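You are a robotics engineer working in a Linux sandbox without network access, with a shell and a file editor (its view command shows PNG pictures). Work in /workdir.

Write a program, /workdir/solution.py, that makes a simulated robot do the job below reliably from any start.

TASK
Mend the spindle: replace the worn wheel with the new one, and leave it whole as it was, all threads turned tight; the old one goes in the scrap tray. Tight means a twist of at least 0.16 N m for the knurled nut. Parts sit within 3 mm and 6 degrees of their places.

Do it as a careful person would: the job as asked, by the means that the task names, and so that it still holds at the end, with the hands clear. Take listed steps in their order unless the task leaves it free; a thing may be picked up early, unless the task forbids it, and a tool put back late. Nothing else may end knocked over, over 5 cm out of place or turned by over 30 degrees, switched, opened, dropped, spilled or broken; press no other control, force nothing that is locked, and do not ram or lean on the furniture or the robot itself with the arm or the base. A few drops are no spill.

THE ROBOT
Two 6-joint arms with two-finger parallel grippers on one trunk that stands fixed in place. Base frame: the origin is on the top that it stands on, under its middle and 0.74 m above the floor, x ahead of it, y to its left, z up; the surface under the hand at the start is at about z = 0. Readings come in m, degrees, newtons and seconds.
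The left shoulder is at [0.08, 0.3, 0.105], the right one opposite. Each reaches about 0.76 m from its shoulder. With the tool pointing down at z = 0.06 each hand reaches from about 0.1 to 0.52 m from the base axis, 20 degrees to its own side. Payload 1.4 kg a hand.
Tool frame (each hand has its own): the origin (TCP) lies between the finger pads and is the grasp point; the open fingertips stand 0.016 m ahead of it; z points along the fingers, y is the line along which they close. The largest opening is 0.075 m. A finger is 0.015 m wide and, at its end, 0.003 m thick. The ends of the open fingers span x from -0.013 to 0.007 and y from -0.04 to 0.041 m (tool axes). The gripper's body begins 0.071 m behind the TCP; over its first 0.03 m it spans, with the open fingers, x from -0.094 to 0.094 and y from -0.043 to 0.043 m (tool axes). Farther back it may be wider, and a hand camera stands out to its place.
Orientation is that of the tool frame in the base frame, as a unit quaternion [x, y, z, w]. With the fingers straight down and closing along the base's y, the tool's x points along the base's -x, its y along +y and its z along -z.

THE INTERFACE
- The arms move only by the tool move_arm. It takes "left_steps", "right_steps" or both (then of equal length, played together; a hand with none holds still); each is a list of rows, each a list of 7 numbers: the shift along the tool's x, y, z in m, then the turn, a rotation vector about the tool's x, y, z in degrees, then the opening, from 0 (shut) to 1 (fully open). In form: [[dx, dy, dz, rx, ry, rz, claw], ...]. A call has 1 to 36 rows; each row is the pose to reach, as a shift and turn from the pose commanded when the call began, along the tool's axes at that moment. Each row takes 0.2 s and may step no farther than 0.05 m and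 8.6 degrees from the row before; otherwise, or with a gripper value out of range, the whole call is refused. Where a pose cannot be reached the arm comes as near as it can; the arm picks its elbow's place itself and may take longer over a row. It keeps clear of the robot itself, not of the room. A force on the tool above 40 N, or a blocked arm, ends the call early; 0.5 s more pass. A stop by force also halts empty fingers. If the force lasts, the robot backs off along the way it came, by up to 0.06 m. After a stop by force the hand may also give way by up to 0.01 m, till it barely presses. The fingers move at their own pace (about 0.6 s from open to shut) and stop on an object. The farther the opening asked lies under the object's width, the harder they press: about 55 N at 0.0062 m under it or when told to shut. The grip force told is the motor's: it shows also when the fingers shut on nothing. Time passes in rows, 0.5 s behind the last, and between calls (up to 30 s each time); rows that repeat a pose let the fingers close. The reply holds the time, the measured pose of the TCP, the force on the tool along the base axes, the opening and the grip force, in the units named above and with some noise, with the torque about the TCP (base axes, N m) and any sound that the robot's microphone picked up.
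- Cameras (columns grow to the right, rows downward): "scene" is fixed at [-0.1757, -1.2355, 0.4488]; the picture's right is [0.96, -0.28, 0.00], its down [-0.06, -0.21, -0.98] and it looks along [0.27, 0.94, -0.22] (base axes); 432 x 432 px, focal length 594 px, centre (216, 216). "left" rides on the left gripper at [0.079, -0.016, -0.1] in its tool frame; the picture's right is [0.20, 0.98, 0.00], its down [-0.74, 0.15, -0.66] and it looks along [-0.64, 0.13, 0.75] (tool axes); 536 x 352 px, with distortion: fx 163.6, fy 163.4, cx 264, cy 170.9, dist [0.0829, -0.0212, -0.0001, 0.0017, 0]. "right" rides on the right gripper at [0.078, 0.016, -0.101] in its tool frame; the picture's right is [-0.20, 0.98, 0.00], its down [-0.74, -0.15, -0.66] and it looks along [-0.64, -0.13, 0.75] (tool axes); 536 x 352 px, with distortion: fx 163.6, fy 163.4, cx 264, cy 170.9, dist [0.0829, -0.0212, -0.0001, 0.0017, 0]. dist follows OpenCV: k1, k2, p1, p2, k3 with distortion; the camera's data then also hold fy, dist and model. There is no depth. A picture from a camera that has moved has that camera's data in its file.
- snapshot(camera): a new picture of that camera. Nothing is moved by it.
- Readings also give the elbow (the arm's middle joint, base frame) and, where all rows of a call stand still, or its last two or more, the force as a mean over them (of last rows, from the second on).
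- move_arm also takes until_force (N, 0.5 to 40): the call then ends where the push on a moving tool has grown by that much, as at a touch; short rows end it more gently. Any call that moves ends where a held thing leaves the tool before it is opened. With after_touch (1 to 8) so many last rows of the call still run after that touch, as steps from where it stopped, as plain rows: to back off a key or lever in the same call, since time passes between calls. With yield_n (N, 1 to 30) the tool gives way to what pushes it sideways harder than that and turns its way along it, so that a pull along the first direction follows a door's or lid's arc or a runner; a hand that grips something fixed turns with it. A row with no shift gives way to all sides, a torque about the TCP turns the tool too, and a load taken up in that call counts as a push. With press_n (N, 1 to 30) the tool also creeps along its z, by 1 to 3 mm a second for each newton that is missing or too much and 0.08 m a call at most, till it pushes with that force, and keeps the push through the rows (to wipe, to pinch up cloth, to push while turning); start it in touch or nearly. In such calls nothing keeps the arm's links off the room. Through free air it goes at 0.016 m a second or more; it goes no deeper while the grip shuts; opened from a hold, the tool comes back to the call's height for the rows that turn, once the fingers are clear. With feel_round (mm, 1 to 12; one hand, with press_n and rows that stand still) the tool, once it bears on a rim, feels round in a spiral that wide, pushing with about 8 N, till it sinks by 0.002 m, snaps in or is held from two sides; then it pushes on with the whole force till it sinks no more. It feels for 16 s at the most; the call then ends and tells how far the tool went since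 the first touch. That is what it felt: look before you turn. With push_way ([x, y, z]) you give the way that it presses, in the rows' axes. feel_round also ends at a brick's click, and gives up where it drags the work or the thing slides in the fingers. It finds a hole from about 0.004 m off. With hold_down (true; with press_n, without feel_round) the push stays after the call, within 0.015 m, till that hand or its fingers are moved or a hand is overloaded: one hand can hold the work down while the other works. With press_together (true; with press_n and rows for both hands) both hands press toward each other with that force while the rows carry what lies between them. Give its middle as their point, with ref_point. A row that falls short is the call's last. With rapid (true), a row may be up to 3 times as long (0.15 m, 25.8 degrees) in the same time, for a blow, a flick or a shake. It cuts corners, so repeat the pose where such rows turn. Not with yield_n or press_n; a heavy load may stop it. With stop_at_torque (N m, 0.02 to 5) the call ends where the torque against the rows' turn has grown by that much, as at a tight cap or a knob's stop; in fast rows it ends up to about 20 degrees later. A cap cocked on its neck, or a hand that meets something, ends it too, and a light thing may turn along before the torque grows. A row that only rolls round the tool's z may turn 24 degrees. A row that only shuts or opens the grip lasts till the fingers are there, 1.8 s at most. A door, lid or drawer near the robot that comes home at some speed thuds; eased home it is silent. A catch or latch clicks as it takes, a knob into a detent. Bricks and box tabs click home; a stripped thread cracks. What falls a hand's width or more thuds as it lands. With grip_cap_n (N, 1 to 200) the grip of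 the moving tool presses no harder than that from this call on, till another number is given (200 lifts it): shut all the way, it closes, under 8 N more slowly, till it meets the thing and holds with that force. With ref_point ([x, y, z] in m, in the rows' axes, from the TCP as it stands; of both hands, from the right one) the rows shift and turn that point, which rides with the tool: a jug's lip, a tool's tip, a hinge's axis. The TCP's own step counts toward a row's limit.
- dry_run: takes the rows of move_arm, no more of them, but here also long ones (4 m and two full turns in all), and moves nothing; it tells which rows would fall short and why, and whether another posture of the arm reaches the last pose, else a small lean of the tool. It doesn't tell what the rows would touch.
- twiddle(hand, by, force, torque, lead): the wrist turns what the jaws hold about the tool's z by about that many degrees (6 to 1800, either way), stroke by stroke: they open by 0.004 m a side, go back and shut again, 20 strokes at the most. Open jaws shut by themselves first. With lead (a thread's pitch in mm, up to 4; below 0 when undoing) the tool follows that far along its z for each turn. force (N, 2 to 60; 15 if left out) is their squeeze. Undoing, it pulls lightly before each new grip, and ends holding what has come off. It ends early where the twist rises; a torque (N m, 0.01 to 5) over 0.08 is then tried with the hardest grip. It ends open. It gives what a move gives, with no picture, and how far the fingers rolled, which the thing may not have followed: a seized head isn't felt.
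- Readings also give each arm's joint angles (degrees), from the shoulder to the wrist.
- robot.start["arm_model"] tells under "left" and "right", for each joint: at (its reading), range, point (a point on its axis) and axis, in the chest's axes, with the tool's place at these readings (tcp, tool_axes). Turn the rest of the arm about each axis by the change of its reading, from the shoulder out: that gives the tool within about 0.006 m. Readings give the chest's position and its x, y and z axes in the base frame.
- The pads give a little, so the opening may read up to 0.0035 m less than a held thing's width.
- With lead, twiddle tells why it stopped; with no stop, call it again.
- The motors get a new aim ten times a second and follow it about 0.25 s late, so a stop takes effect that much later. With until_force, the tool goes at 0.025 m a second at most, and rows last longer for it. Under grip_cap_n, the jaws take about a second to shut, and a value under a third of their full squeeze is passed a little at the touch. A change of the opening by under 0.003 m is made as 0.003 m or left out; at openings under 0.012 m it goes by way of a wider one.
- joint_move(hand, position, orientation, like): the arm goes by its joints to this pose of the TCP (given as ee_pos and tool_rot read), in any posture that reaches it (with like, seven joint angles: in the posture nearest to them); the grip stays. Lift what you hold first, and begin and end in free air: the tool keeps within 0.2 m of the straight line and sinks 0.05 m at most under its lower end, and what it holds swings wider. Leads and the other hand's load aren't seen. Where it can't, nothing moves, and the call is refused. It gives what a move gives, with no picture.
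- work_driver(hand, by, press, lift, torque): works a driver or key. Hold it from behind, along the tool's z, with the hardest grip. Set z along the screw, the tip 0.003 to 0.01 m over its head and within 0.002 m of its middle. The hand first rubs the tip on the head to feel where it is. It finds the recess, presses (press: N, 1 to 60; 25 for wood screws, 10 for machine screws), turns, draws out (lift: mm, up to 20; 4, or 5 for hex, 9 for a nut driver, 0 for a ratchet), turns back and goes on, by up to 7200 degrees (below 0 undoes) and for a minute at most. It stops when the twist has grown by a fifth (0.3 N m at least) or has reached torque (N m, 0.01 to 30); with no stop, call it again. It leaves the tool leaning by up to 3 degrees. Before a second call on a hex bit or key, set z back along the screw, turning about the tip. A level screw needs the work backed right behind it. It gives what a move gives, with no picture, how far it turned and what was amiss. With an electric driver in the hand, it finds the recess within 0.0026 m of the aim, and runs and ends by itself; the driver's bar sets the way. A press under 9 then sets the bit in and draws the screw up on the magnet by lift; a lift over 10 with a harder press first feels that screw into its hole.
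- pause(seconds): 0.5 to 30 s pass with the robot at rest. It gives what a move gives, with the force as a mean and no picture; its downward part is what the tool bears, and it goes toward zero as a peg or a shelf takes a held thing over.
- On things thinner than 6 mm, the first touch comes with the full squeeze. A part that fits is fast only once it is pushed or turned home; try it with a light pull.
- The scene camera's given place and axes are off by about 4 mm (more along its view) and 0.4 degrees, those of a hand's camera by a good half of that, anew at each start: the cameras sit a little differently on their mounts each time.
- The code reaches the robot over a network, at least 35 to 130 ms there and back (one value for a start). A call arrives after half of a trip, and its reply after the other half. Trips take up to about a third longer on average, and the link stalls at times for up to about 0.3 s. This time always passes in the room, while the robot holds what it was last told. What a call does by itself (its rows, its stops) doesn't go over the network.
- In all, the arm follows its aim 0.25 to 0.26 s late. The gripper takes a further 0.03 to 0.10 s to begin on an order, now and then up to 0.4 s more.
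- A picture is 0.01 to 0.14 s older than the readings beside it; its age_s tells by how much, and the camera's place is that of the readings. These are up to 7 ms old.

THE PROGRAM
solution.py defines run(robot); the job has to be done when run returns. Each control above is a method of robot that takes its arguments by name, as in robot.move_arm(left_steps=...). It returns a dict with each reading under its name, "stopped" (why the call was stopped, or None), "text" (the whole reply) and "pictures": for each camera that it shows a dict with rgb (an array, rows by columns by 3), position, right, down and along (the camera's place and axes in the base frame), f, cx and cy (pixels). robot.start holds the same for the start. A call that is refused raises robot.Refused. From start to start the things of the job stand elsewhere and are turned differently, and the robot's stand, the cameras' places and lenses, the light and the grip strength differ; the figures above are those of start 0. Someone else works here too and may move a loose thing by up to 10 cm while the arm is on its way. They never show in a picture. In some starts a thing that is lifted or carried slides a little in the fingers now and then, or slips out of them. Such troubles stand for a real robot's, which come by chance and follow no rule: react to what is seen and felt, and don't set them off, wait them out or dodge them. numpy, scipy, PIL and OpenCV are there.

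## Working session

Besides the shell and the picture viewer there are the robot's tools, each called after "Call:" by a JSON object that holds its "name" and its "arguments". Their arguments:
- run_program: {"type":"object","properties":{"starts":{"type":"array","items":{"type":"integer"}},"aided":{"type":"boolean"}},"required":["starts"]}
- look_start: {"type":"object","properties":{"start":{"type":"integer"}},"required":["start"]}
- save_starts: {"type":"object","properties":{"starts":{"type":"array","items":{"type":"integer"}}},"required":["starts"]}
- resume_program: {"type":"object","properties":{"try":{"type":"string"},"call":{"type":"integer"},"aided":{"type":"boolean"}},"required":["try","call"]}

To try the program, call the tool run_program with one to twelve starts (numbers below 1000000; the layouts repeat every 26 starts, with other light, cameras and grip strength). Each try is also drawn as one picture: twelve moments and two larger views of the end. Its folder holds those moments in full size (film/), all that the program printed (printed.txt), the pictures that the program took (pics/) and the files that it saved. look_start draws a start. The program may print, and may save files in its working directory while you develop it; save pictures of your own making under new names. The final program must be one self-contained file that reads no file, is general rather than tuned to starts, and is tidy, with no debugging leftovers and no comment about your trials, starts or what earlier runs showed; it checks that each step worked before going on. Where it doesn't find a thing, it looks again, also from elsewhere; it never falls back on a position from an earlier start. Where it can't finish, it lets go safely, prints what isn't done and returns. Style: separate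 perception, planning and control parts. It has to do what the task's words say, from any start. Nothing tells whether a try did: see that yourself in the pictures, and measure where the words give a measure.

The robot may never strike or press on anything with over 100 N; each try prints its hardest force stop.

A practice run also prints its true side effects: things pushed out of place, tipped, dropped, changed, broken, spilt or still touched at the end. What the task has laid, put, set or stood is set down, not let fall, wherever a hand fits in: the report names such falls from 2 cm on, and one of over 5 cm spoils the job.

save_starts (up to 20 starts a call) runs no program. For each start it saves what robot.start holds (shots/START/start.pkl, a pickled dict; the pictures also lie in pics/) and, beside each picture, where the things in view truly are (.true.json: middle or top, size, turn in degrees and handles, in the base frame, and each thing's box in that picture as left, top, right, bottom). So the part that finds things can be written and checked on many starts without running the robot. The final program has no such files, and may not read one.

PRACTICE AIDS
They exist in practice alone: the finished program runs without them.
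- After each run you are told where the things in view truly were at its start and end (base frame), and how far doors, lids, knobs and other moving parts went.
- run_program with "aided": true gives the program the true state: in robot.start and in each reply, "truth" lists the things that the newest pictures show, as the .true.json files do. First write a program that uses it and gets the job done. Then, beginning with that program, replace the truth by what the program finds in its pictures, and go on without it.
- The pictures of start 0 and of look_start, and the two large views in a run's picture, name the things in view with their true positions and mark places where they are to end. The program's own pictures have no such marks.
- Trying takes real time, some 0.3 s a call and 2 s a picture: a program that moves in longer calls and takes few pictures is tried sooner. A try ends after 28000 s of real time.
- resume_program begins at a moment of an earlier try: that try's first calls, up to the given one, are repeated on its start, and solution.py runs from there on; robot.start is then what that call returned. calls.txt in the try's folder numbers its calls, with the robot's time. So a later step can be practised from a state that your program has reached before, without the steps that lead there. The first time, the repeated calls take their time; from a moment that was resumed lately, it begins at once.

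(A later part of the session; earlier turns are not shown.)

```bash
cd /workdir && cat src/p0_head.py src/p1_solids.py src/p2_things.py
```

```text
"""Replace the worn wheel of the deburring spindle.

The file has five parts: geometry, models of the things, perception, planning and control.
Lengths are in metres and angles in degrees, unless a name or comment says otherwise.
"""
from collections import namedtuple
from copy import copy
from functools import cached_property

import cv2
import numpy as np
from scipy.ndimage import distance_transform_edt, gaussian_filter1d, maximum_filter1d
from scipy.optimize import least_squares
from scipy.sparse.csgraph import dijkstra
from scipy.spatial import ConvexHull
from scipy.spatial.transform import Rotation

# ======================================================================================
# Geometry
# ======================================================================================

EX, EY, EZ = np.eye(3)


def unit(v):
    return v / np.maximum(np.linalg.norm(v, axis=-1, keepdims=True), 1e-12)


def dot(a, b):
    return np.sum(a * b, axis=-1)


def wrap(angle):
    return (angle + 180) % 360 - 180


def heading(v):
    return np.degrees(np.arctan2(v[..., 1], v[..., 0]))


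def radial(angle):
    a = np.radians(angle)
    return np.stack([np.cos(a), np.sin(a), 0 * a], axis=-1)


def turn(vector):
    return Rotation.from_rotvec(vector, degrees=True).as_matrix()


def turn_of(matrix):
    return Rotation.from_matrix(matrix[:3, :3]).as_rotvec(degrees=True)


def pose(place=(0, 0, 0), axes=np.eye(3)):
    matrix = np.eye(4)
    matrix[:3, :3], matrix[:3, 3] = axes, place
    return matrix


def inverse(p):
    return pose(-p[:3, 3] @ p[:3, :3], p[:3, :3].T)


def apply(p, points):
    return np.asarray(points) @ p[:3, :3].T + p[:3, 3]


def motion(shift, rotation, pivot):
    """The rigid motion that turns about the pivot and then shifts."""
    axes = turn(rotation)
    return pose(np.add(shift, pivot) - axes @ pivot, axes)


def standing(place, yaw=0.0, height=0.0):
    return pose((place[0], place[1], height), turn(yaw * EZ))


def raised(p, height):
    return pose(height * EZ) @ p


def yaw_of(p):
    return heading(p[:3, 0])


def lean(p):
    return np.degrees(np.arccos(np.clip(p[2, 2], -1, 1)))


def apart(a, b):
    """The distance and the angle between two poses."""
    return np.linalg.norm(a[:3, 3] - b[:3, 3]), np.linalg.norm(turn_of(inverse(a) @ b))


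def between(a, b, step, step_angle):
    """Poses on the straight way from a (left out) to b."""
    distance, angle = apart(a, b)
    count = max(1, int(np.ceil(max(distance / step, angle / step_angle))))
    way = inverse(a) @ b
    rotation = turn_of(way)
    return [a @ pose(way[:3, 3] * s, turn(rotation * s)) for s in np.arange(1, count + 1) / count]


# ======================================================================================
# Models: the things as sets of simple solids
# ======================================================================================


def edge_rows(points, tangent, face_a, face_b):
    """Samples of an edge: the point, the edge's direction and the normals of its two faces."""
    return np.stack(np.broadcast_arrays(points, tangent, face_a, face_b), axis=1)


def spread(low, high, spacing):
    count = max(1, int(round(abs(high - low) / spacing)))
    return low + (high - low) * (np.arange(count) + 0.5) / count


def tube_crossings(eye, rays, radius):
    """Where rays enter and leave an endless upright tube; inf and -inf if they miss it."""
    a = dot(rays[:, :2], rays[:, :2]) + 1e-12
    b = rays[:, :2] @ eye[:2]
    root = b * b - a * (eye[:2] @ eye[:2] - radius ** 2)
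    half = np.where(root > 0, np.sqrt(np.abs(root)), -np.inf)
    return (-b - half) / a, (-b + half) / a


class Cylinder:
    """An upright cylinder with rounded rims. Its trust is the weight of its edges in a fit."""

    def __init__(self, colour, radius, low, high, fillet=0.0, at=(0, 0), trust=1.0):
        self.colour, self.radius, self.low, self.high = colour, radius, low, high
        self.fillet, self.centre, self.trust = fillet, np.array([*at, 0.0]), trust

    def rim(self, radius, z, outward, upward, spacing):
        out = radial(spread(-180, 180, np.degrees(spacing / radius)))
        return edge_rows(self.centre + radius * out + z * EZ, np.cross(EZ, out), outward * out, upward * EZ)

    def edges(self, eye, spacing):
        radius, low, high = self.radius - self.fillet, self.low + self.fillet, self.high - self.fillet
        rows = [self.rim(radius, high, 1, 1, spacing), self.rim(radius, low, 1, -1, spacing)]
        away = np.linalg.norm((eye - self.centre)[:2])
        if away > self.radius and high - low > spacing:
            for side in (-1, 1):
                out = radial(heading(eye - self.centre) + side * np.degrees(np.arccos(self.radius / away)))
                points = self.centre + radius * out + np.outer(spread(low, high, spacing), EZ)
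                across = 0.3 * np.cross(EZ, out)
                rows.append(edge_rows(points, EZ, out + across, out - across))
        return np.concatenate(rows)

    def hit(self, eye, rays):
        near, far = tube_crossings(eye - self.centre, rays, self.radius)
        ends = (np.array([[self.low], [self.high]]) - eye[2]) / (rays[:, 2] + 1e-12)
        near, far = np.maximum(near, ends.min(0)), np.minimum(far, ends.max(0))
        return np.where((near < far) & (near > 0), near, np.inf)


class Wall(Cylinder):
    """A piece of a thin tube, reaching `span` to either side of +x."""

    def __init__(self, colour, radius, bore, low, high, span):
        super().__init__(colour, radius, low, high)
        self.bore, self.span = bore, span

    def edges(self, eye, spacing):
        rows = np.concatenate([super().edges(eye, spacing), self.rim(self.bore, self.low, -1, -1, spacing)])
        rows = [rows[(np.abs(heading(rows[:, 0])) < self.span) & (rows[:, 0, 2] < self.high)]]
        heights = np.outer(spread(self.low, self.high, spacing), EZ)
        for side in (-1, 1):
            out = radial(side * self.span)
            for radius, outward in ((self.radius, 1), (self.bore, -1)):
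                rows.append(edge_rows(radius * out + heights, EZ, outward * out, side * np.cross(EZ, out)))
        return np.concatenate(rows)

    def hit(self, eye, rays):
        reach = np.array(tube_crossings(eye, rays, self.radius) + tube_crossings(eye, rays, self.bore))
        points = eye + np.clip(reach, -9, 9)[..., None] * rays
        on_wall = (np.abs(heading(points)) < self.span) & (points[..., 2] > self.low) & (points[..., 2] < self.high)
        return np.where(on_wall & (reach > 0), reach, np.inf).min(0)


class Hull:
    """A convex solid that only hides what lies behind it."""

    def __init__(self, corners):
        self.planes = ConvexHull(corners).equations

    def hit(self, eye, rays):
        slope = rays @ self.planes[:, :3].T + 1e-12
        reach = -(self.planes[:, :3] @ eye + self.planes[:, 3]) / slope
        near = np.where(slope < 0, reach, -np.inf).max(1)
        far = np.where(slope > 0, reach, np.inf).min(1)
        return np.where((near < far) & (near > 0), near, np.inf)


class Box(Hull):
    """A box round the z axis with rounded edges."""

    def __init__(self, colour, half_x, half_y, low, high, fillet=0.0, trust=1.0):
        self.colour, self.fillet, self.trust = colour, fillet, trust
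        self.centre, self.half = (low + high) / 2 * EZ, np.array([half_x, half_y, (high - low) / 2])
        super().__init__(self.centre + self.half * (2 * np.array(list(np.ndindex(2, 2, 2))) - 1))

    def edges(self, eye, spacing):
        core, rows = self.half - self.fillet, []
        for along, a, b in ((EX, EY, EZ), (EY, EZ, EX), (EZ, EX, EY)):
            line = np.outer(spread(-core @ along, core @ along, spacing), along)
            for face_a, face_b in ((a, b), (a, -b), (-a, b), (-a, -b)):
                rows.append(edge_rows(self.centre + core * (face_a + face_b) + line, along, face_a, face_b))
        return np.concatenate(rows)


# The spindle's frame lies on the table under the shaft; the guard is open toward its -x.
HOUSING_TOP = 0.063
SHAFT_TOP = 0.136
PIN_TOP = 0.084
PINS = ((0.0163, 0.05), (0.0163, -0.05))
PITCH = 0.0015
THREAD_LENGTH = 0.009
HOUSING = [
    Box("housing", 0.060, 0.070, -0.01, HOUSING_TOP, 0.002),
    Box("housing", 0.062, 0.092, 0.0, 0.006, 0.0005, trust=0.6),
    Cylinder("housing", 0.019, 0.064, 0.074, trust=2),
    Cylinder("housing", 0.006, 0.06, 0.118, trust=0.3),
    Cylinder("housing", 0.005, 0.1, SHAFT_TOP, 0.001, trust=0.3),
    *(Cylinder("housing", 0.004, 0.06, PIN_TOP, at=pin, trust=0) for pin in PINS),
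]

# What a search looks for first: a patch of this colour and radius at this height. Then it tries the yaws.
Mark = namedtuple("Mark", "colour radius height yaws")
Thing = namedtuple("Thing", "name solids mark")
# A part's frame lies in the middle of its foot. On the spindle the foot meets the shaft or the pins at the height
# `entry` and rests at `seat`. The pads take the part where it is `width` wide, `pad` over its foot, from the
# opening `gap` and with the tool leaning by one of `tilts`.
Part = namedtuple("Part", "name solids mark radius height entry seat width pad gap tilts")

GUARD = Part(
    "guard",
    [Cylinder("orange", 0.0392, 0.0801, 0.0833, 0.0003), Wall("orange", 0.03865, 0.037, -0.001, 0.081, 122.4),
     Cylinder("dark", 0.0127, 0.088, 0.1047, 0.0015, trust=0.5),
     *(Cylinder("orange", 0.009, 0.0, 0.0138, 0.0005, at=pin) for pin in PINS)],
    Mark("orange", 0.039, 0.083, range(0, 360, 30)),
    radius=0.062, height=0.105, entry=PIN_TOP, seat=0.064, width=0.026, pad=0.096, gap=0.044, tilts=(25, 30, 35))
NUT = Part(
    "nut",
    [Cylinder("brass", 0.01655, 0.0, 0.0132, 0.0013), Cylinder("hole", 0.0055, 0.0132, 0.0133, trust=0.5)],
    Mark("brass", 0.017, 0.013, [0]),
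    radius=0.017, height=0.013, entry=SHAFT_TOP, seat=0.120, width=0.034, pad=0.0105, gap=0.05, tilts=(12, 17, 22))
FLANGE = Part(
    "flange",
    [Cylinder("steel", 0.0192, 0.0035, 0.0036), Cylinder("steel", 0.01285, 0.0036, 0.0141, 0.0005),
     Cylinder("dark", 0.006, 0.0141, 0.0142, trust=0.7)],
    Mark("steel", 0.018, 0.007, [0]),
    radius=0.019, height=0.014, entry=SHAFT_TOP, seat=0.106, width=0.026, pad=0.014, gap=0.036, tilts=(17, 22, 27))
WORN_WHEEL = Part(
    "worn wheel",
    [Cylinder("dark", 0.0268, 0.0, 0.032, 0.0015, trust=0.5), Cylinder("dark", 0.0118, 0.032, 0.0321, trust=2)],
    Mark("dark", 0.027, 0.032, [0]),
    radius=0.027, height=0.032, entry=SHAFT_TOP, seat=0.074, width=0.054, pad=0.017, gap=0.07, tilts=(20, 26, 32))
NEW_WHEEL = WORN_WHEEL._replace(
    name="new wheel", mark=Mark("red", 0.027, 0.032, [0]), tilts=(20, 26, 32, 14, 38),
    solids=[Cylinder("red", 0.0269, 0.0, 0.032, 0.0015), Cylinder("steel", 0.0118, 0.032, 0.0321)])
STACK = (WORN_WHEEL, FLANGE, NUT, GUARD)


def spindle_solids(stack):
    solids = list(HOUSING)
    for part, height in stack:
        for solid in map(copy, part.solids):
            solid.low, solid.high = solid.low + height, solid.high + height
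            solids.append(solid)
    return solids


SPINDLE = Thing("spindle", spindle_solids((part, part.seat) for part in STACK),
                GUARD.mark._replace(height=GUARD.seat + GUARD.mark.height))
TRAY = Thing("tray", [Box("yellow", 0.075, 0.055, 0.0, 0.03, 0.002)], Mark("yellow", 0.07, 0.02, range(0, 180, 30)))
TRAY_FLOOR = 0.004

# The leaflet's frame lies in the middle of its front foot edge; the sheet leans back toward +x.
LEAFLET_TOP = np.array([0.134, 0.0, 0.265])
LEAFLET_HALF = 0.21
LEAFLET = [Hull([np.add(corner, side * LEAFLET_HALF * EY) for side in (-1, 1)
                 for corner in ((0, 0, -0.001), LEAFLET_TOP, (0.193, 0, -0.001))])]

# The gripper, in the tool's frame.
FULL_OPENING = 0.075
PAD = np.array([-0.001, 0.0, 0.008])
# Straight stretches of the open fingers' outline as the hand cameras see it (mm), and their outer side along y.
FINGER_EDGES = (
    ((6.3, -41.2, 13), (6.2, -43.0, 3), -1), ((2.4, 43.2, 13), (2.2, 45.2, 3), 1),
    ((7.4, -42.9, -8), (7.4, -55.7, -40), -1), ((1.9, 47.8, -8), (2.0, 61.1, -40), 1),
    ((-21.2, -39.0, 3), (-55.0, -41.4, -35), 1), ((-21.8, 38.3, 3), (-55.6, 40.6, -35), -1),
)


def gripper_solids(opening):
    finger = [(x, y, 0.017) for x in (0.007, -0.004) for y in (-0.001, 0.003)]
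    finger += [(x, y, -0.07) for x in (0.007, -0.08) for y in (-0.001, 0.026)] + [(0.007, 0.026, -0.045)]
    fingers = [Hull([(x, side * (opening / 2 + y), z) for x, y, z in finger]) for side in (-1, 1)]
    return fingers + [Hull([(x, y, z) for x in (-0.095, 0.007) for y in (-0.05, 0.05) for z in (-0.062, -0.2)])]


def gripper_balls(opening, camera):
    """Balls (x, y, z, radius) that cover the gripper and its camera."""
    finger = ((0.001, 0.001, 0.013, 0.003), (-0.003, 0.003, 0.0, 0.006), (-0.022, 0.004, -0.012, 0.008),
              (0.0, 0.007, -0.018, 0.008), (-0.005, 0.012, -0.042, 0.014), (-0.04, 0.01, -0.04, 0.014),
              (-0.008, 0.012, -0.066, 0.016), (-0.045, 0.012, -0.07, 0.016), (-0.08, 0.012, -0.07, 0.016))
    balls = [(x, side * (opening / 2 + y), z, r) for x, y, z, r in finger for side in (-1, 1)]
    balls += [(-0.008, 0, -0.075, 0.014), (-0.08, 0, -0.075, 0.014), (-0.044, 0, -0.1, 0.04),
              (-0.044, 0, -0.14, 0.032), (-0.044, 0, -0.17, 0.036), (*camera, 0.024),
              (0.045, 0.7 * camera[1], -0.115, 0.014), (0.012, 0.3 * camera[1], -0.125, 0.014)]
    return np.array(balls)


def part_balls(part):
    """Balls (x, y, z, radius) that cover a part."""
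    if part is GUARD:
        balls = [(0, 0, 0.045, 0.045)] + [(*pin, 0.009, 0.011) for pin in PINS]
        return np.array(balls + [(*(0.031 * out[:2]), z, 0.012)
                                 for out in radial(np.arange(0, 360, 45)) for z in (0.01, 0.076)])
    size = part.height / 2
    return np.array([(*((part.radius - 0.8 * size) * out[:2]), size, size) for out in radial(np.arange(0, 360, 45))])
```

```bash
cd /workdir && cat src/p3_vision.py src/p4_find.py
```

```text
# ======================================================================================
# Perception
# ======================================================================================

# Colour classes: the middle and half width of the hue, then the ranges of saturation and value.
COLOURS = {
    "table": (160, 28, 0.33, 2.0, 0.04, 2.0),
    "housing": (200, 75, -1.0, 0.34, 0.12, 2.0),
    "orange": (22, 11, 0.55, 2.0, 0.12, 2.0),
    "red": (0, 13, 0.42, 2.0, 0.10, 2.0),
    "yellow": (52, 11, 0.50, 2.0, 0.15, 2.0),
    "brass": (56, 26, 0.42, 2.0, 0.10, 2.0),
    "steel": (0, 999, -1.0, 0.33, 0.20, 2.0),
    "paper": (0, 999, -1.0, 0.30, 0.36, 2.0),
    "dark": (0, 999, -1.0, 0.36, -1.0, 0.33),
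    "hole": (0, 999, -1.0, 2.0, -1.0, 0.20),
}
TABLE_RGB = np.array([0.145, 0.33, 0.268])


def within(value, low, high, softness):
    return np.clip(0.5 + np.minimum(value - low, high - value) / softness, 0, 1)


def colour_share(hsv, name):
    hue, width, s_low, s_high, v_low, v_high = COLOURS[name]
    return (within(wrap(hsv[..., 0] - hue), -width, width, 6) * within(hsv[..., 1], s_low, s_high, 0.12)
            * within(hsv[..., 2], v_low, v_high, 0.06))


class Picture:
    """A camera picture with its lens and its given place, colour-balanced on the table top."""

    def __init__(self, data):
        self.raw = np.asarray(data["rgb"], np.float32) / 255
        self.size = np.array(self.raw.shape[1::-1])
        self.focal = np.array([data["f"], data.get("fy", data["f"])])
        self.centre = np.array([data["cx"], data["cy"]])
        self.dist = np.array(data.get("dist", np.zeros(5)), float)
        axes = Rotation.from_matrix(np.column_stack([data["right"], data["down"], data["along"]]))
        self.given = pose(data["position"], axes.as_matrix())
        self.shares = {}

    @cached_property
    def rgb(self):
        table = colour_share(cv2.cvtColor(self.raw, cv2.COLOR_RGB2HSV), "table") > 0.9
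        if table.sum() < 2000:
            return self.raw
        gain = TABLE_RGB / np.median(self.raw[table], axis=0)
        return self.raw * np.float32(np.clip(gain / gain[1], 0.92, 1.08) * np.clip(gain[1], 0.75, 1.35))

    @cached_property
    def hsv(self):
        return cv2.cvtColor(cv2.GaussianBlur(self.rgb, (0, 0), 0.7), cv2.COLOR_RGB2HSV)

    def share(self, colour):
        """How far each pixel has that colour, from 0 to 1."""
        if colour not in self.shares:
            self.shares[colour] = np.float32(colour_share(self.hsv, colour))
        return self.shares[colour]

    def project(self, points):
        """Pixels of points in the camera's frame; far outside the picture for those out of sight."""
        k1, k2, p1, p2, k3 = self.dist
        depth = np.maximum(points[..., 2], 1e-6)
        x, y = points[..., 0] / depth, points[..., 1] / depth
        r = x * x + y * y
        gain = 1 + r * (k1 + r * (k2 + r * k3))
        flat = np.stack([x * gain + 2 * p1 * x * y + p2 * (r + 2 * x * x),
                         y * gain + 2 * p2 * x * y + p1 * (r + 2 * y * y)], axis=-1)
        return np.where((r < 4)[..., None], flat * self.focal + self.centre, -999.0)

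    def rays(self, pixels):
        flat = (np.reshape(pixels, (-1, 1, 2)) - self.centre) / self.focal
        flat = cv2.undistortPointsIter(flat, np.eye(3), self.dist, None, None, (cv2.TERM_CRITERIA_COUNT, 20, 0))
        return unit(np.column_stack([flat[:, 0], np.ones(len(flat))]))

    def shows(self, pixels, margin=0):
        return np.all((pixels >= margin) & (pixels <= self.size - 1 - margin), axis=-1)


def sample(image, pixels):
    return cv2.remap(image, np.float32(pixels), None, cv2.INTER_LINEAR, borderMode=cv2.BORDER_REPLICATE)


# Visible edge samples of a model; an empty colour marks an edge with the same colour on both sides.
Outline = namedtuple("Outline", "points tangents normals colours weights")
# A thing's pose in the camera's frame, the share of its outline that was met, and in how many samples.
Fit = namedtuple("Fit", "seen support count")


def outline(picture, solids, seen, screens=()):
    """The edges of the solids that show at the pose `seen`. Screens are (solids, pose) that may hide them."""
    eye = inverse(seen)[:3, 3]
    spacing = 2.0 * np.linalg.norm(eye - 0.3 * eye[2] * EZ) / picture.focal[0]
    rows = [solid.edges(eye, spacing) for solid in solids]
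    owner = np.repeat(np.arange(len(solids)), [len(r) for r in rows])
    points, tangents, face_a, face_b = np.concatenate(rows).transpose(1, 0, 2)
    view = unit(eye - points)
    facing = np.sort([dot(face_a, view), dot(face_b, view)], axis=0)
    crease = facing[0] > 0
    normals = unit(np.cross(tangents, view))
    normals *= np.where(dot(normals, face_a + face_b) < 0, -1, 1)[:, None]
    fillet = np.array([solid.fillet for solid in solids])[owner, None]
    points = points + fillet * np.where(crease[:, None], unit(face_a + face_b), normals)

    reach = np.linalg.norm(points - eye, axis=1)
    beside = 1.6 * reach / picture.focal[0]
    colours = np.array([solid.colour for solid in solids])
    keep = (facing[1] > 0) & picture.shows(picture.project(apply(seen, points)), 3)
    for side in (-1, 1):
        rays = unit(points + side * beside[:, None] * normals - eye)
        hits = np.array([solid.hit(eye, rays) for solid in solids])
        own = np.flatnonzero(crease | (side < 0))
        hits[owner[own], own] = np.where(hits[owner[own], own] < reach[own] - 0.03, 0, reach[own])
        keep &= hits.min(0) > reach - 3 * beside
        for screen, screen_seen in screens:
            into = inverse(screen_seen) @ seen
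            for solid in screen:
                keep &= solid.hit(apply(into, eye), rays @ into[:3, :3].T) > reach
    plain = crease | (np.isfinite(hits.min(0)) & (colours[hits.argmin(0)] == colours[owner]))
    weights = np.array([solid.trust for solid in solids])[owner] * np.where(plain, 0.15, 1.0)
    keep &= weights > 0
    return Outline(points[keep], tangents[keep], normals[keep], np.where(plain, "", colours[owner])[keep],
                   weights[keep])


class EdgeScan:
    """Picture profiles across an outline, and how the outline moves with the thing's pose."""

    STEP = 0.5

    def __init__(self, picture, edges, seen, pivot, reach):
        def pixels_of(points):
            return picture.project(apply(seen, points))

        self.picture, self.edges = picture, edges
        self.pixels = pixels_of(edges.points)
        slopes = np.stack([pixels_of(edges.points + 1e-5 * axis) - self.pixels for axis in np.eye(3)], axis=2) / 1e-5
        self.along = unit(dot(slopes, edges.tangents[:, None]))
        across = self.along[:, ::-1] * [1, -1]
        self.across = across * np.sign(dot(across, dot(slopes, edges.normals[:, None])))[:, None]
        by_shift = np.einsum("ni,nij->nj", self.across, slopes)
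        self.jacobian = np.hstack([by_shift, np.radians(np.cross(edges.points - pivot, by_shift))])
        self.offsets = np.arange(-reach, reach + 0.01, self.STEP)

    def profiles(self, image, rows=slice(None)):
        line = self.pixels[rows, None] + self.offsets[:, None] * self.across[rows, None]
        return sum(sample(image, line + shift * self.along[rows, None]) for shift in (-1, 0, 1)) / 3

    def colour_steps(self):
        """For each sample and offset: how clearly the edge's colour ends there."""
        steps = np.zeros((len(self.pixels), len(self.offsets)))
        for colour in set(self.edges.colours) - {""}:
            rows = self.edges.colours == colour
            share = self.profiles(self.picture.share(colour), rows)
            steps[rows, 4:-4] = np.maximum(share[:, :-8] - share[:, 8:], 0)
        return steps

    def nearest_edges(self, window):
        """The offset of the best picture edge at each sample, and how far it is believed."""
        rgb = self.profiles(self.picture.rgb)
        slope = gaussian_filter1d(rgb, 1.3, axis=1, order=1, mode="nearest") / self.STEP
        coloured = self.edges.colours != ""
        shade = unit(rgb[:, np.abs(self.offsets + 2.5) < 0.6].mean(1))[:, None] * coloured[:, None, None]
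        strength = np.linalg.norm(slope - 0.65 * dot(slope, shade)[..., None] * shade, axis=2)
        belief = np.where(coloured[:, None], np.clip(2.5 * self.colour_steps() - 0.25, 0, 1), 1)
        belief = belief * np.clip(strength / 0.015 - 0.4, 0, 1)
        peak = (strength >= maximum_filter1d(strength, 3, axis=1)) & (np.abs(self.offsets) <= 2 * window)
        best = np.argmax(peak * belief * np.sqrt(strength) * np.exp(-0.5 * (self.offsets / window) ** 2), axis=1)
        rows = np.arange(len(best))
        before, at, after = (strength[rows, best + k] for k in (-1, 0, 1))
        fine = np.clip(0.5 * (after - before) / np.maximum(2 * at - before - after, 1e-9), -1, 1)
        return self.offsets[best] + fine * self.STEP, (peak * belief)[rows, best]


def coarse_search(scan, doubt):
    """The change of pose, within about `doubt`, that best lays the outline on the colour borders."""
    rows = np.flatnonzero(scan.edges.colours != "")
    rows = rows[::max(1, len(rows) // 150)]
    steps, jacobian = scan.colour_steps()[rows] * scan.edges.weights[rows, None], scan.jacobian[rows] * doubt
    random = np.random.default_rng(0)
    mean, cover = np.zeros(6), np.eye(6)
    for blur in (4, 3, 2, 1.5, 1, 0.7):
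        soft = gaussian_filter1d(steps, blur / scan.STEP, axis=1, mode="constant") * np.hypot(1, 0.6 * blur)
        soft[:, [0, -1]] = 0
        tries = mean + random.standard_normal((1200, 6)) @ np.linalg.cholesky(cover).T
        column = np.rint((tries @ jacobian.T - scan.offsets[0]) / scan.STEP).astype(int)
        score = soft[np.arange(len(rows)), np.clip(column, 0, soft.shape[1] - 1)].mean(1) - 0.004 * dot(tries, tries)
        best = tries[np.argsort(score)[-50:]]
        mean, cover = best[-15:].mean(0), 1.3 * np.cov(best.T) + 1e-4 * np.eye(6)
    return mean * doubt


def fit_outline(picture, edges_at, guess, doubt, pivot):
    """Fit a pose to the picture. `doubt` is the guess's spread: three shifts and three turns about the pivot."""
    doubt, pivot, seen = np.asarray(doubt, float), np.asarray(pivot, float), guess
    for window in (None, 2.0, 1.5, 1.0, 0.8, 0.8):
        edges = edges_at(seen)
        coloured = edges.colours != ""
        if coloured.sum() < 8:
            return Fit(guess, 0.0, 0)
        scan = EdgeScan(picture, edges, seen, pivot, 7 if window else 40)
        if window is None:
            change = coarse_search(scan, doubt)
        else:
            offsets, belief = scan.nearest_edges(window)
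            so_far = inverse(guess) @ seen
            so_far = np.concatenate([apply(so_far, pivot) - pivot, turn_of(so_far)])
            change = np.zeros(6)
            for _ in range(4):
                miss = offsets - scan.jacobian @ change
                weighted = scan.jacobian.T * (belief * edges.weights / (1 + (2 * miss / window) ** 2) / 0.6 ** 2)
                change = np.linalg.solve(weighted @ scan.jacobian + np.diag(doubt ** -2),
                                         weighted @ offsets - so_far / doubt ** 2)
        seen = seen @ motion(change[:3], change[3:], pivot)
    met = (belief > 0.3) & (np.abs(miss) < 0.8)
    return Fit(seen, np.average(met[coloured], weights=edges.weights[coloured]), int(met[coloured].sum()))


def fit_model(picture, solids, guess, doubt, pivot=(0, 0, 0), screens=()):
    return fit_outline(picture, lambda seen: outline(picture, solids, seen, screens), guess, doubt, pivot)


def mesh(*ranges):
    return np.stack(np.meshgrid(*ranges, indexing="ij"), axis=-1)


CELL = 0.01
TABLE = mesh(np.arange(-0.1, 0.6, CELL), np.arange(-0.75, 0.75, CELL), [0.0])[:, :, 0]

# A thing's pose on the table and in the camera's frame, and how well its outline was met.
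Sighting = namedtuple("Sighting", "place seen support count")


class View:
    """A picture with the camera's pose and the screens, (solids, pose to the camera), that hide parts of it."""

    def __init__(self, picture, camera, screens=()):
        self.picture, self.camera, self.screens = picture, camera, list(screens)

    def behind(self, things):
        """This view with further screens, given as (solids, place)."""
        return View(self.picture, self.camera,
                    self.screens + [(solids, inverse(self.camera) @ place) for solids, place in things])

    def pixels(self, points):
        return self.picture.project(apply(inverse(self.camera), points))

    def share(self, colour, points):
        pixels = np.rint(self.pixels(points)).astype(int)
        column, row = np.moveaxis(np.clip(pixels, 0, self.picture.size - 1), -1, 0)
        return self.picture.share(colour)[row, column] * self.picture.shows(pixels)

    def sees(self, points):
        """Which points are in the picture and behind no screen."""
        local = apply(inverse(self.camera), points).reshape(-1, 3)
        open_to_view = self.picture.shows(self.picture.project(local), 1)
        for solids, seen in self.screens:
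            eye, rays = inverse(seen)[:3, 3], unit(local) @ seen[:3, :3]
            for solid in solids:
                open_to_view &= solid.hit(eye, rays) > np.linalg.norm(local, axis=1)
        return open_to_view.reshape(points.shape[:-1])


def hand_view(picture, tool, mount, opening):
    return View(picture, tool @ mount, [(gripper_solids(opening), inverse(mount))])


def patches(view, mark, floor, region):
    """The spots in the region where the view shows the mark's colour in about the mark's size, best first."""
    spots = (TABLE[region][:, None] + mesh([0, CELL / 2], [0, CELL / 2], [floor + mark.height]).reshape(-1, 3))
    spots = spots.reshape(-1, 3)
    ring = mark.radius * radial(np.arange(0, 360, 45))
    inner = view.share(mark.colour, spots[:, None] + 0.7 * ring).mean(1)
    spots, inner = spots[inner > 0.3], inner[inner > 0.3]
    score = (inner - 0.7 * view.share(mark.colour, spots[:, None] + 1.6 * ring).mean(1)) * view.sees(spots)
    found = []
    while len(found) < 3 and len(spots) and score.max() > 0.25:
        found.append(spots[score.argmax()])
        score[np.linalg.norm(spots - found[-1], axis=1) < 1.8 * mark.radius] = 0
    return found


def sight(view, thing, guess, shift, tilt=1.0):
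    """Fit an upright thing whose place is known to about `shift`."""
    pivot, seen = thing.mark.height * EZ, inverse(view.camera) @ guess
    for scale in (1.0, 0.4):
        doubt = [scale * shift] * 3 + [tilt, tilt, scale * 10 if len(thing.mark.yaws) > 1 else 0.01]
        seen, support, count = fit_model(view.picture, thing.solids, seen, doubt, pivot, view.screens)
        if not 0.2 < support < 0.8:
            break
    # The known height tells the distance better than the size does, unless the thing is very near.
    mark = apply(view.camera @ seen, pivot)
    ray = mark - view.camera[:3, 3]
    mark += ray * (guess[2, 3] + pivot[2] - mark[2]) / ray[2] * (0.4 if np.linalg.norm(ray) < 0.22 else 1.0)
    return Sighting(standing(mark, yaw_of(view.camera @ seen), mark[2] - pivot[2]), seen, support, count)


def search(view, thing, region, floor=0.0, tilt=1.0):
    """All sightings of an upright thing in a region of the table, best first."""
    found = []
    for spot in patches(view, thing.mark, floor, region):
        shift = 0.003 + 0.12 * thing.mark.radius + 0.006 * tilt * np.linalg.norm(spot - view.camera[:3, 3])
        tries = [sight(view, thing, standing(spot, yaw, floor), shift, tilt) for yaw in thing.mark.yaws]
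        found.append(max(tries, key=merit))
        if merit(found[-1]) > 90:
            break
    return sorted((s for s in found if convincing(s, thing)), key=merit, reverse=True)


def convincing(sighting, thing):
    return sighting.support > 0.58 and sighting.count >= (60 if len(thing.mark.yaws) > 1 else 20)


def merit(sighting):
    return sighting.support ** 2 * sighting.count


def around(point, radius):
    return np.linalg.norm(TABLE[..., :2] - point[:2], axis=-1) < radius


def bare_table(view):
    """The cells where the view shows the table top itself."""
    near = np.linalg.norm(TABLE - view.camera[:3, 3], axis=-1) < 2.6 * view.camera[2, 3]
    return near & (view.share("table", TABLE) > 0.5)


def covered_table(view, region):
    """The cells of a region where the view shows something other than the table top."""
    covered = region.copy()
    covered[region] = view.sees(TABLE[region]) & (view.share("table", TABLE[region]) < 0.2)
    return covered


def is_gone(view, thing, place):
    """Whether the view shows the table where most of the thing's mark should be."""
    ring = apply(place, 0.7 * thing.mark.radius * radial(np.arange(0, 360, 30)) + thing.mark.height * EZ)
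    near = np.linalg.norm(ring[0] - view.camera[:3, 3]) < 0.4
    return near and np.mean(view.sees(ring) * view.share("table", ring)) > (0.25 if thing is TRAY else 0.7)


def find_leaflet(views, x, y):
    """The place of a leaflet that stands about there, by the borders of its sheet; or None."""
    foot = np.outer(np.linspace(-0.95, 0.95, 16), LEAFLET_HALF * EY)
    side = np.outer(np.linspace(0.05, 0.95, 8), LEAFLET_TOP) + LEAFLET_HALF * EY
    border = np.vstack([foot, side, side * [1, -1, 1]])
    inward = np.repeat([unit(LEAFLET_TOP), -EY, EY], [16, 8, 8], axis=0)
    best, reach = np.array([x, y, 0.0]), np.array([0.18, 0.24, 28.0])
    for gap, counts in ((0.014, (29, 21, 17)), (0.008, (11, 11, 11)), (0.004, (11, 11, 11))):
        tries = best + reach * mesh(*(np.linspace(-1, 1, count) for count in counts)).reshape(-1, 3)
        inner, outer = (np.einsum("nij,kj->nki", turn(np.outer(tries[:, 2], EZ)), border + sign * gap * inward)
                        + tries[:, None] * [1, 1, 0] for sign in (1, -1))
        met = np.max([view.share("paper", inner) * view.share("table", outer) for view in views], axis=0)
        best, reach = tries[met.sum(1).argmax()], np.array([1.5, 3, 400]) * gap
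    return standing(best, best[2]) if met.sum(1).max() > 11 else None


def find_leaflets(views, spindle):
    """The leaflet behind the spindle and those of the work places beside it."""
    x, y = spindle[0, 3] + 0.2, spindle[1, 3]
    middle = find_leaflet(views, x, y)
    y = y if middle is None else middle[1, 3]
    beside = [find_leaflet(views, x, y + side * 3.1 * LEAFLET_HALF) for side in (-1, 1)]
    return [place for place in [middle] + beside if place is not None]


def find_mount(pictures, given):
    """A hand camera's pose on the tool, by the outline of the open fingers."""
    starts, ends, sides = (np.repeat(np.array(column, float), 16, axis=0) for column in zip(*FINGER_EDGES))
    points = (starts + np.tile(np.linspace(0, 1, 16), len(FINGER_EDGES))[:, None] * (ends - starts)) / 1000
    edges = Outline(points, unit(ends - starts), np.outer(sides, EY), np.full(len(sides), "dark"), np.ones(len(sides)))
    fits = [fit_outline(picture, lambda seen: edges, inverse(given), [0.003] * 3 + [0.25] * 3, given[:3, 3])
            for picture in pictures]
    changes = [inverse(fit.seen @ given) for fit in fits if fit.support > 0.4] or [pose()]
    return given @ pose(np.median(changes, axis=0)[:3, 3], turn(np.median(list(map(turn_of, changes)), axis=0)))


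def find_bearings(shots, arm, mount):
    """For the shots (picture, joint readings) that show the whole spindle: the readings and the tool's pose to it."""
    views = [hand_view(picture, arm.tool(readings), mount, FULL_OPENING) for picture, readings in shots]
    views_by_promise = sorted(views, key=lambda view: -view.picture.share(SPINDLE.mark.colour).sum())
    first = next((found[0] for view in views_by_promise
                  if (found := search(view, SPINDLE, around(np.zeros(2), 0.6), tilt=3)) and found[0].support > 0.66), None)
    sightings = [sight(view, SPINDLE, first.place, 0.01, tilt=3) for view in views if first]
    return [(readings, inverse(mount @ sighting.seen))
            for (_, readings), sighting in zip(shots, sightings) if sighting.support > 0.66 and sighting.count > 80]


def find_spindle_again(view, spindle, stack, tool):
    """The spindle's pose in the camera's frame, or None."""
    for shift, angle in ((0.003, 1.2), (0.009, 3.0)):
        fit = fit_model(view.picture, spindle_solids(stack), inverse(view.camera) @ spindle, [shift] * 3 + [angle] * 3,
                        apply(inverse(spindle), tool[:3, 3]), view.screens)
        note("    spindle", round(fit.support, 2), fit.count)  #dbg
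        if fit.support > 0.5 and fit.count > 45:
            return fit.seen
    return None


def find_in_hand(view, part, guess):
    """The pose in the camera's frame of a part that may have slid in the fingers, or None."""
    fits = []
    for shift, angle in ((0.002, 3.0), (0.005, 8.0)):
        doubt = np.array([shift] * 3 + [angle, angle, angle if part is GUARD else 0.01])
        fit = fit_model(view.picture, part.solids, guess, doubt, part.pad * EZ, view.screens)
        fits.append(fit_model(view.picture, part.solids, fit.seen, doubt / 2, part.pad * EZ, view.screens))
        if fits[-1].support > 0.7:
            break
    best = max(fits, key=merit)
    note("    in hand", [(round(f.support, 2), f.count) for f in fits])  #dbg
    return best.seen if best.support > 0.35 else None


def find_on_spindle(view, part, spindle, heights):
    """The pose in the spindle's frame of a part that sits on it at about one of the heights, or None."""
    view = view.behind([(HOUSING[3:5], spindle)])
    fits = [fit_model(view.picture, part.solids, inverse(view.camera) @ raised(spindle, height),
                      [0.0003, 0.0003, 0.003, 1.0, 1.0, 2.0], screens=view.screens) for height in heights]
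    best = max(fits, key=merit)
    place = inverse(spindle) @ view.camera @ best.seen
    note("    on spindle", part.name, round(best.support, 2), best.count, fmt(place), tru(part.name))  #dbg
    return place if best.support > 0.4 and np.linalg.norm(place[:2, 3]) < 0.003 else None
```

```bash
cd /workdir && cat src/p5_plan.py
```

```text
# ======================================================================================
# Planning
# ======================================================================================

TOOL_DOWN = np.diag([-1.0, 1.0, -1.0])
WORK_RADIUS = 0.48
# The height of a part's foot when it is clear of the shaft, and how far over a part or the tray the hand waits.
CLEAR = SHAFT_TOP + 0.014
HOVER = 0.04
TRAY_HOVER = 0.055
# Postures that a way may pass: the reach from the arm's base, the height and the tilt of the tool.
STOPOVERS = ((0.2, 0.13, 10), (0.16, 0.2, 12), (0.2, 0.21, 20), (0.3, 0.08, 18), (0.3, 0.16, 20), (0.28, 0.23, 25),
             (0.17, 0.27, 27), (0.22, 0.29, 35), (0.33, 0.31, 42))


def tool_axes(yaw, tilt):
    """The fingers point down and lean by `tilt` toward the heading `yaw`; the camera is behind them."""
    return turn(yaw * EZ) @ turn(-tilt * EY) @ TOOL_DOWN


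def grasp_on(part, yaw, tilt):
    """The tool's pose in a part's frame."""
    axes = tool_axes(yaw, tilt)
    return pose(part.pad * EZ - axes @ PAD, axes)


class Arm:
    """Kinematics of one arm. Its joints: heading, shoulder, elbow, wrist pitch, wrist yaw, roll."""

    SHOULDER_OUT, UPPER, FORE, WRIST = 0.02, 0.264, np.array([0.245, 0.0, 0.06]), 0.074
    TOOL = pose((0.166, 0, -0.044), turn(90 * EY))

    def __init__(self, model, chest):
        self.base = np.add(chest, [*model["point"][0][:2], model["point"][1][2]])
        ranges = np.delete(np.array(model["range"], float), 2, axis=0)
        ranges[0] = np.abs(ranges[0]).min() * np.array([-1, 1])
        ranges[4] -= 90
        self.low, self.high = ranges.T

    def heading_to(self, point):
        return heading(point - self.base)

    def distance_to(self, point):
        return np.linalg.norm((point - self.base)[..., :2], axis=-1)

    def joints(self, tool):
        """The joint angles for a tool pose, or None if the arm is too short."""
        wrist = tool @ inverse(self.TOOL)
        azimuth = self.heading_to(wrist[:3, 3])
        pitch, yaw, roll = Rotation.from_matrix(turn(-azimuth * EZ) @ wrist[:3, :3]).as_euler("YZX", degrees=True)
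        out = self.distance_to(wrist[:3, 3]) - self.SHOULDER_OUT - self.WRIST * np.cos(np.radians(pitch))
        up = wrist[2, 3] - self.base[2] + self.WRIST * np.sin(np.radians(pitch))
        span, fore = np.hypot(out, up), np.linalg.norm(self.FORE)
        if not 0.05 < span < self.UPPER + fore:
            return None
        at_shoulder = np.arccos((self.UPPER ** 2 + span ** 2 - fore ** 2) / (2 * self.UPPER * span))
        at_elbow = np.arccos((self.UPPER ** 2 + fore ** 2 - span ** 2) / (2 * self.UPPER * fore))
        shoulder = np.degrees(np.arctan2(out, up) - at_shoulder)
        elbow = np.degrees(np.pi - at_elbow + np.arctan2(self.FORE[2], self.FORE[0]))
        return np.array([azimuth, shoulder, elbow, pitch + 90 - shoulder - elbow, yaw, roll])

    def slack(self, joints):
        """How far the nearest joint is from its limit, or the elbow from being stretched."""
        return min(np.min(joints - self.low), np.min(self.high - joints), (joints[2] - 22) / 4)

    def chain(self, joints):
        """For rows of joint angles: the tool poses, and balls that cover the links from the wrist back."""
        def about(axis, angles):
            return turn(np.outer(angles, axis))

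        q = np.atleast_2d(joints).T
        upper = about(EZ, q[0]) @ about(EY, q[1])
        fore = upper @ about(EY, q[2] - 90)
        link = fore @ about(EY, q[3])
        shoulder = self.base + self.SHOULDER_OUT * radial(q[0])
        elbow = shoulder + self.UPPER * upper[..., 2]
        knuckle = elbow + fore @ self.FORE
        wrist = np.tile(np.eye(4), (len(knuckle), 1, 1))
        wrist[:, :3, 3] = knuckle + self.WRIST * link[..., 0]
        wrist[:, :3, :3] = link @ about(EZ, q[4]) @ about(EX, q[5])
        centres = [wrist[:, :3, 3] + 0.05 * link[..., 2]]
        centres += [knuckle + s * (elbow - knuckle) for s in np.arange(5) / 5]
        centres += [elbow + s * (shoulder - elbow) for s in np.arange(7) / 6]
        balls = np.stack(centres, axis=1)
        return wrist @ self.TOOL, np.concatenate([balls, np.full((*balls.shape[:2], 1), 0.042)], axis=2)

    def tool(self, joints):
        return self.chain(joints)[0][0]

    def posture(self, azimuth, reach, height, tilt):
        return self.joints(pose((self.base + reach * radial(azimuth)) * [1, 1, 0] + height * EZ,
                                tool_axes(azimuth, tilt)))

    def balls(self, joints, on_tool):
        """For rows of joint angles: the balls that ride on the tool, and those of the links."""
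        tools, links = self.chain(joints)
        moved = np.tile(on_tool, (len(tools), 1, 1))
        moved[..., :3] = np.einsum("nij,kj->nki", tools[:, :3, :3], on_tool[:, :3]) + tools[:, None, :3, 3]
        return moved, links


def calibrate(arm, bearings):
    """Where the spindle stands in an arm's own terms, and how far its joints are from their readings.

    A bearing is a pair of joint readings and the tool's pose in the spindle's frame.
    """
    joints, tools = map(np.array, zip(*bearings))

    def misses(x):
        miss = arm.chain(joints + [0, *x[4:]])[0] - standing(x, x[3], x[2]) @ tools
        return np.concatenate([miss[:, :3, 3].ravel() / 0.002, miss[:, :3, :3].ravel() / 0.012,
                               x[4:] / [2, 2, 2, 3, 3], [x[2] / 0.005]])

    first = arm.tool(joints[0]) @ inverse(tools[0])
    x = least_squares(misses, [*first[:2, 3], 0, yaw_of(first), 0, 0, 0, 0, 0], loss="soft_l1", x_scale="jac").x
    return standing(x, x[3], x[2]), x[4:]


def outside(excess):
    """The signed distance from a box-like shape, given how far a point exceeds it along each axis."""
    return np.linalg.norm(np.maximum(excess, 0), axis=-1) + np.minimum(excess.max(-1), 0)


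def from_post(points, foot, radius, top):
    across = np.linalg.norm(points[..., :2] - foot[:2], axis=-1)
    return outside(np.stack([across - radius, points[..., 2] - top], axis=-1))


def from_solid(points, solid):
    if isinstance(solid, Box):
        return outside(np.abs(points - solid.centre) - solid.half)
    return np.maximum(from_post(points, solid.centre, solid.radius, solid.high), -points[..., 2])


def from_balls(points, balls):
    return np.min(np.linalg.norm(points[..., None, :] - balls[..., None, :, :3], axis=-1) - balls[..., None, :, 3], -1)


def from_trunk(points):
    """The trunk is a round foot with a mast that leans back."""
    mast = unit(np.array([-0.3, 0.0, 1.0]))
    off_mast = np.linalg.norm(np.cross(points - 0.06 * EZ, mast), axis=-1) - 0.03
    return np.minimum(from_post(points, np.zeros(2), 0.052, 0.08), off_mast)


class Bench:
    """What is known of the things on the table."""

    def __init__(self):
        self.arms = []
        self.spindle = None
        self.leaflets = []
        self.bare = np.zeros(TABLE.shape[:2], bool)
        self.stack = {part.name: (part, part.seat) for part in STACK}
        self.loose = {}

    def place_of(self, thing):
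        if thing.name in self.stack:
            return raised(self.spindle, self.stack[thing.name][1])
        return self.loose.get(thing.name, (thing, None))[1]

    def forget(self, thing):
        self.stack.pop(thing.name, None)
        self.loose.pop(thing.name, None)

    def things(self, skip=None):
        """(solids, place) of all that may hide the thing `skip`."""
        return ([(spindle_solids(self.stack.values()), self.spindle)] + [(LEAFLET, place) for place in self.leaflets]
                + [(thing.solids, place) for thing, place in self.loose.values() if thing not in (skip, TRAY)])

    def distance(self, points, skip=()):
        """How far points are from the nearest thing, other than the table and the things named in `skip`."""
        gaps = [from_trunk(points)] + [from_post(points, arm.base, 0.042, 0.12) for arm in self.arms]
        planes = LEAFLET[0].planes
        gaps += [np.max(apply(inverse(place), points) @ planes[:, :3].T + planes[:, 3], -1) for place in self.leaflets]
        things = [(thing.solids, place) for thing, place in self.loose.values() if thing.name not in skip]
        if self.spindle is not None:
            stack = [entry for name, entry in self.stack.items() if name not in skip]
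            things.append((spindle_solids(stack), self.spindle))
        for solids, place in things:
            local = apply(inverse(place), points)
            gaps += [from_solid(local, solid) for solid in solids]
        return np.min(gaps, axis=0)


def shortest_route(nodes, is_free):
    """The shortest free chain of the given joint angles from the first to the second, or None."""
    cost = np.linalg.norm((nodes[:, None] - nodes) * [1, 1.5, 1.5, 0.7, 0.7, 0.4], axis=2) + 8
    free = set()
    for _ in range(500):
        length, onward = dijkstra(cost, indices=1, return_predecessors=True)
        if np.isinf(length[0]):
            break
        route = [0]
        while route[-1] != 1:
            route.append(onward[route[-1]])
        for a, b in zip(route, route[1:]):
            if (a, b) not in free and not is_free(joint_steps(nodes[a], nodes[b], 2.5)):
                cost[a, b] = cost[b, a] = np.inf
                break
            free.add((a, b))
        else:
            return nodes[route]
    return None


def plan_route(hand, goal):
    """Joint angles between which the arm goes from where it is to the goal, clear of everything; or None."""
    arm, start, on_tool = hand.arm, hand.joints, hand.tool_balls(loaded=True)
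    ends = hand.clearance([start, goal], on_tool)
    stops = [arm.joints(raised(arm.tool(end), lift)) for end in (start, goal) for lift in (0.03, 0.06, 0.1, 0.15)]
    for middle in np.linspace(start, goal, 6):
        for reach, height, tilt in STOPOVERS:
            stops.append(arm.posture(middle[0], reach, height, tilt))
            stops.append(np.concatenate([stops[-1][:4], middle[4:]]))
    stops = np.unique(np.round([joints for joints in stops if hand.slack(joints) > 1.5]), axis=0)
    for margin in (0.025, 0.015, 0.007):
        def clear(path):
            eased = [gap - 0.002 + 0.04 * margin * np.abs(path - end).max(1) for gap, end in zip(ends, (start, goal))]
            return hand.clearance(path, on_tool) >= np.minimum(margin, np.minimum(*eased))

        route = shortest_route(np.vstack([start, goal, stops[clear(stops)]]), lambda path: clear(path).all())
        if route is not None:
            note("  route", hand.side, len(route), margin, ends.round(3), goal.round())  #dbg
            return route
    return None


def joint_steps(a, b, step):
    return np.linspace(a, b, int(np.abs(b - a).max() / step) + 2)[1:]


def yaws_at(hand, place):
    return hand.arm.heading_to(place[:3, 3]) + np.arange(-120, 121, 10.0)


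def ease(hand, part, grasp, place, yaws, rise, skip=()):
    """For each yaw of a part at a place: how well the hand gets there from `rise` over it; -inf if it doesn't."""
    scores = np.full(len(yaws), -np.inf)
    on_tool = hand.tool_balls(part.gap)
    for k, yaw in enumerate(yaws):
        tool = standing(place[:3, 3], yaw, place[2, 3]) @ grasp
        path = [hand.arm.joints(raised(tool, lift)) for lift in np.linspace(0, rise, 3)]
        slack = min(map(hand.slack, path))
        if slack > 2.5 and all(np.abs(path[0] - joints).max() > 8 for joints in hand.barred):
            gap = hand.clearance(path, on_tool, (part.name, *skip), floor=-0.03).min()
            if gap > -0.003:
                scores[k] = np.interp(gap, [-0.003, 0.005, 0.02], [-1, 0.3, 1]) + min(slack, 8) / 20
                scores[k] -= abs(path[0][5]) / 200
    return scores


def tray_spots(tray):
    return [tray @ pose((x, 0, TRAY_FLOOR)) for x in (0, -0.025, 0.025)]


def plan_grasp(hands, bench, part, goal):
    """The hand and the tool's pose with which a part is best taken in order to bring it to the goal, or None."""
    place, plans = bench.place_of(part), []
    rise = max(CLEAR - place[2, 3], HOVER) if part.name in bench.stack else HOVER
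    in_tray = [TRAY.name] if lies_in_tray(bench, place) else []
    for hand in hands:
        yaws = yaws_at(hand, place)
        for rank, tilt in enumerate(part.tilts):
            grasp = grasp_on(part, 0, tilt)
            scores = ease(hand, part, grasp, place, yaws, rise, in_tray)
            if np.isinf(scores.max()):
                continue
            if goal == "spindle":
                there = ease(hand, part, grasp, raised(bench.spindle, part.seat),
                             yaws + yaw_of(bench.spindle) - yaw_of(place), CLEAR - part.seat)
                scores += there if part is GUARD else there.max()
            elif goal == "tray":
                scores += max(ease(hand, part, grasp, spot, yaws_at(hand, spot), TRAY_HOVER, [TRAY.name]).max()
                              for spot in tray_spots(bench.place_of(TRAY)))
            score = scores.max() - 0.1 * rank - hand.arm.distance_to(bench.spindle[:3, 3])
            plans.append((score, hand, standing(place[:3, 3], yaws[scores.argmax()], place[2, 3]) @ grasp))
    best = max(plans, key=lambda plan: plan[0], default=(-np.inf,))
    return best[1:] if np.isfinite(best[0]) else None


def plan_landing(hand, places, rise, turns_freely=True, skip=()):
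    """The best of the places for the held part, turned to suit the hand; or None."""
    best, best_score = None, -np.inf
    for place in places:
        yaws = yaws_at(hand, place) if turns_freely else [yaw_of(place)]
        scores = ease(hand, hand.part, inverse(hand.held), place, yaws, rise, skip)
        if scores.max() > best_score + 0.15:
            best, best_score = standing(place[:3, 3], yaws[scores.argmax()], place[2, 3]), scores.max()
    return best


def parking_spots(hand, bench, part):
    """Places on the bare table with room round them, within easy reach and near the spindle; best first."""
    room = distance_transform_edt(bench.bare) * CELL - part.radius
    gap = bench.distance(TABLE + 0.01 * EZ) - part.radius
    score = (np.minimum(room, 0.05) + np.minimum(gap, 0.07) - 0.5 * np.maximum(0.25 - hand.arm.distance_to(TABLE), 0)
             - 0.5 * np.maximum(hand.arm.distance_to(TABLE) - 0.38, 0)
             - (0.02 if part is GUARD else 0.08) * np.linalg.norm(TABLE - bench.spindle[:3, 3], axis=-1))
    score[(room < 0.012) | (gap < 0.025) | ~around(bench.spindle[:3, 3], WORK_RADIUS - 0.05)] = -np.inf
    spots = []
    while len(spots) < 8 and np.isfinite(score.max()):
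        spots.append(standing(TABLE.reshape(-1, 3)[score.argmax()]))
        score[around(spots[-1][:3, 3], 0.04)] = -np.inf
    return spots


def stroke_yaws(hand, bench):
    """The tool's yaws, in rising order, through which the hand can turn the nut in one stroke."""
    yaws = hand.arm.heading_to(bench.spindle[:3, 3]) + np.linspace(-60, 60, 17)
    free = np.isfinite(ease(hand, NUT, grasp_on(NUT, 0, NUT.tilts[0]), raised(bench.spindle, NUT.seat), yaws, 0.018))
    runs = np.split(np.flatnonzero(free), np.flatnonzero(np.diff(np.flatnonzero(free)) > 1) + 1)
    return yaws[max(runs, key=len)]


def lies_in_tray(bench, place):
    tray = bench.place_of(TRAY)
    return tray is not None and np.all(np.abs((inverse(tray) @ place)[:2, 3]) < TRAY.solids[0].half[:2])


def floor_at(bench, place):
    """The height of the surface on which a loose part at that place stands."""
    if np.all(np.abs((inverse(bench.spindle) @ place)[:2, 3]) < HOUSING[0].half[:2]):
        return HOUSING_TOP
    return TRAY_FLOOR if lies_in_tray(bench, place) else 0.0
```

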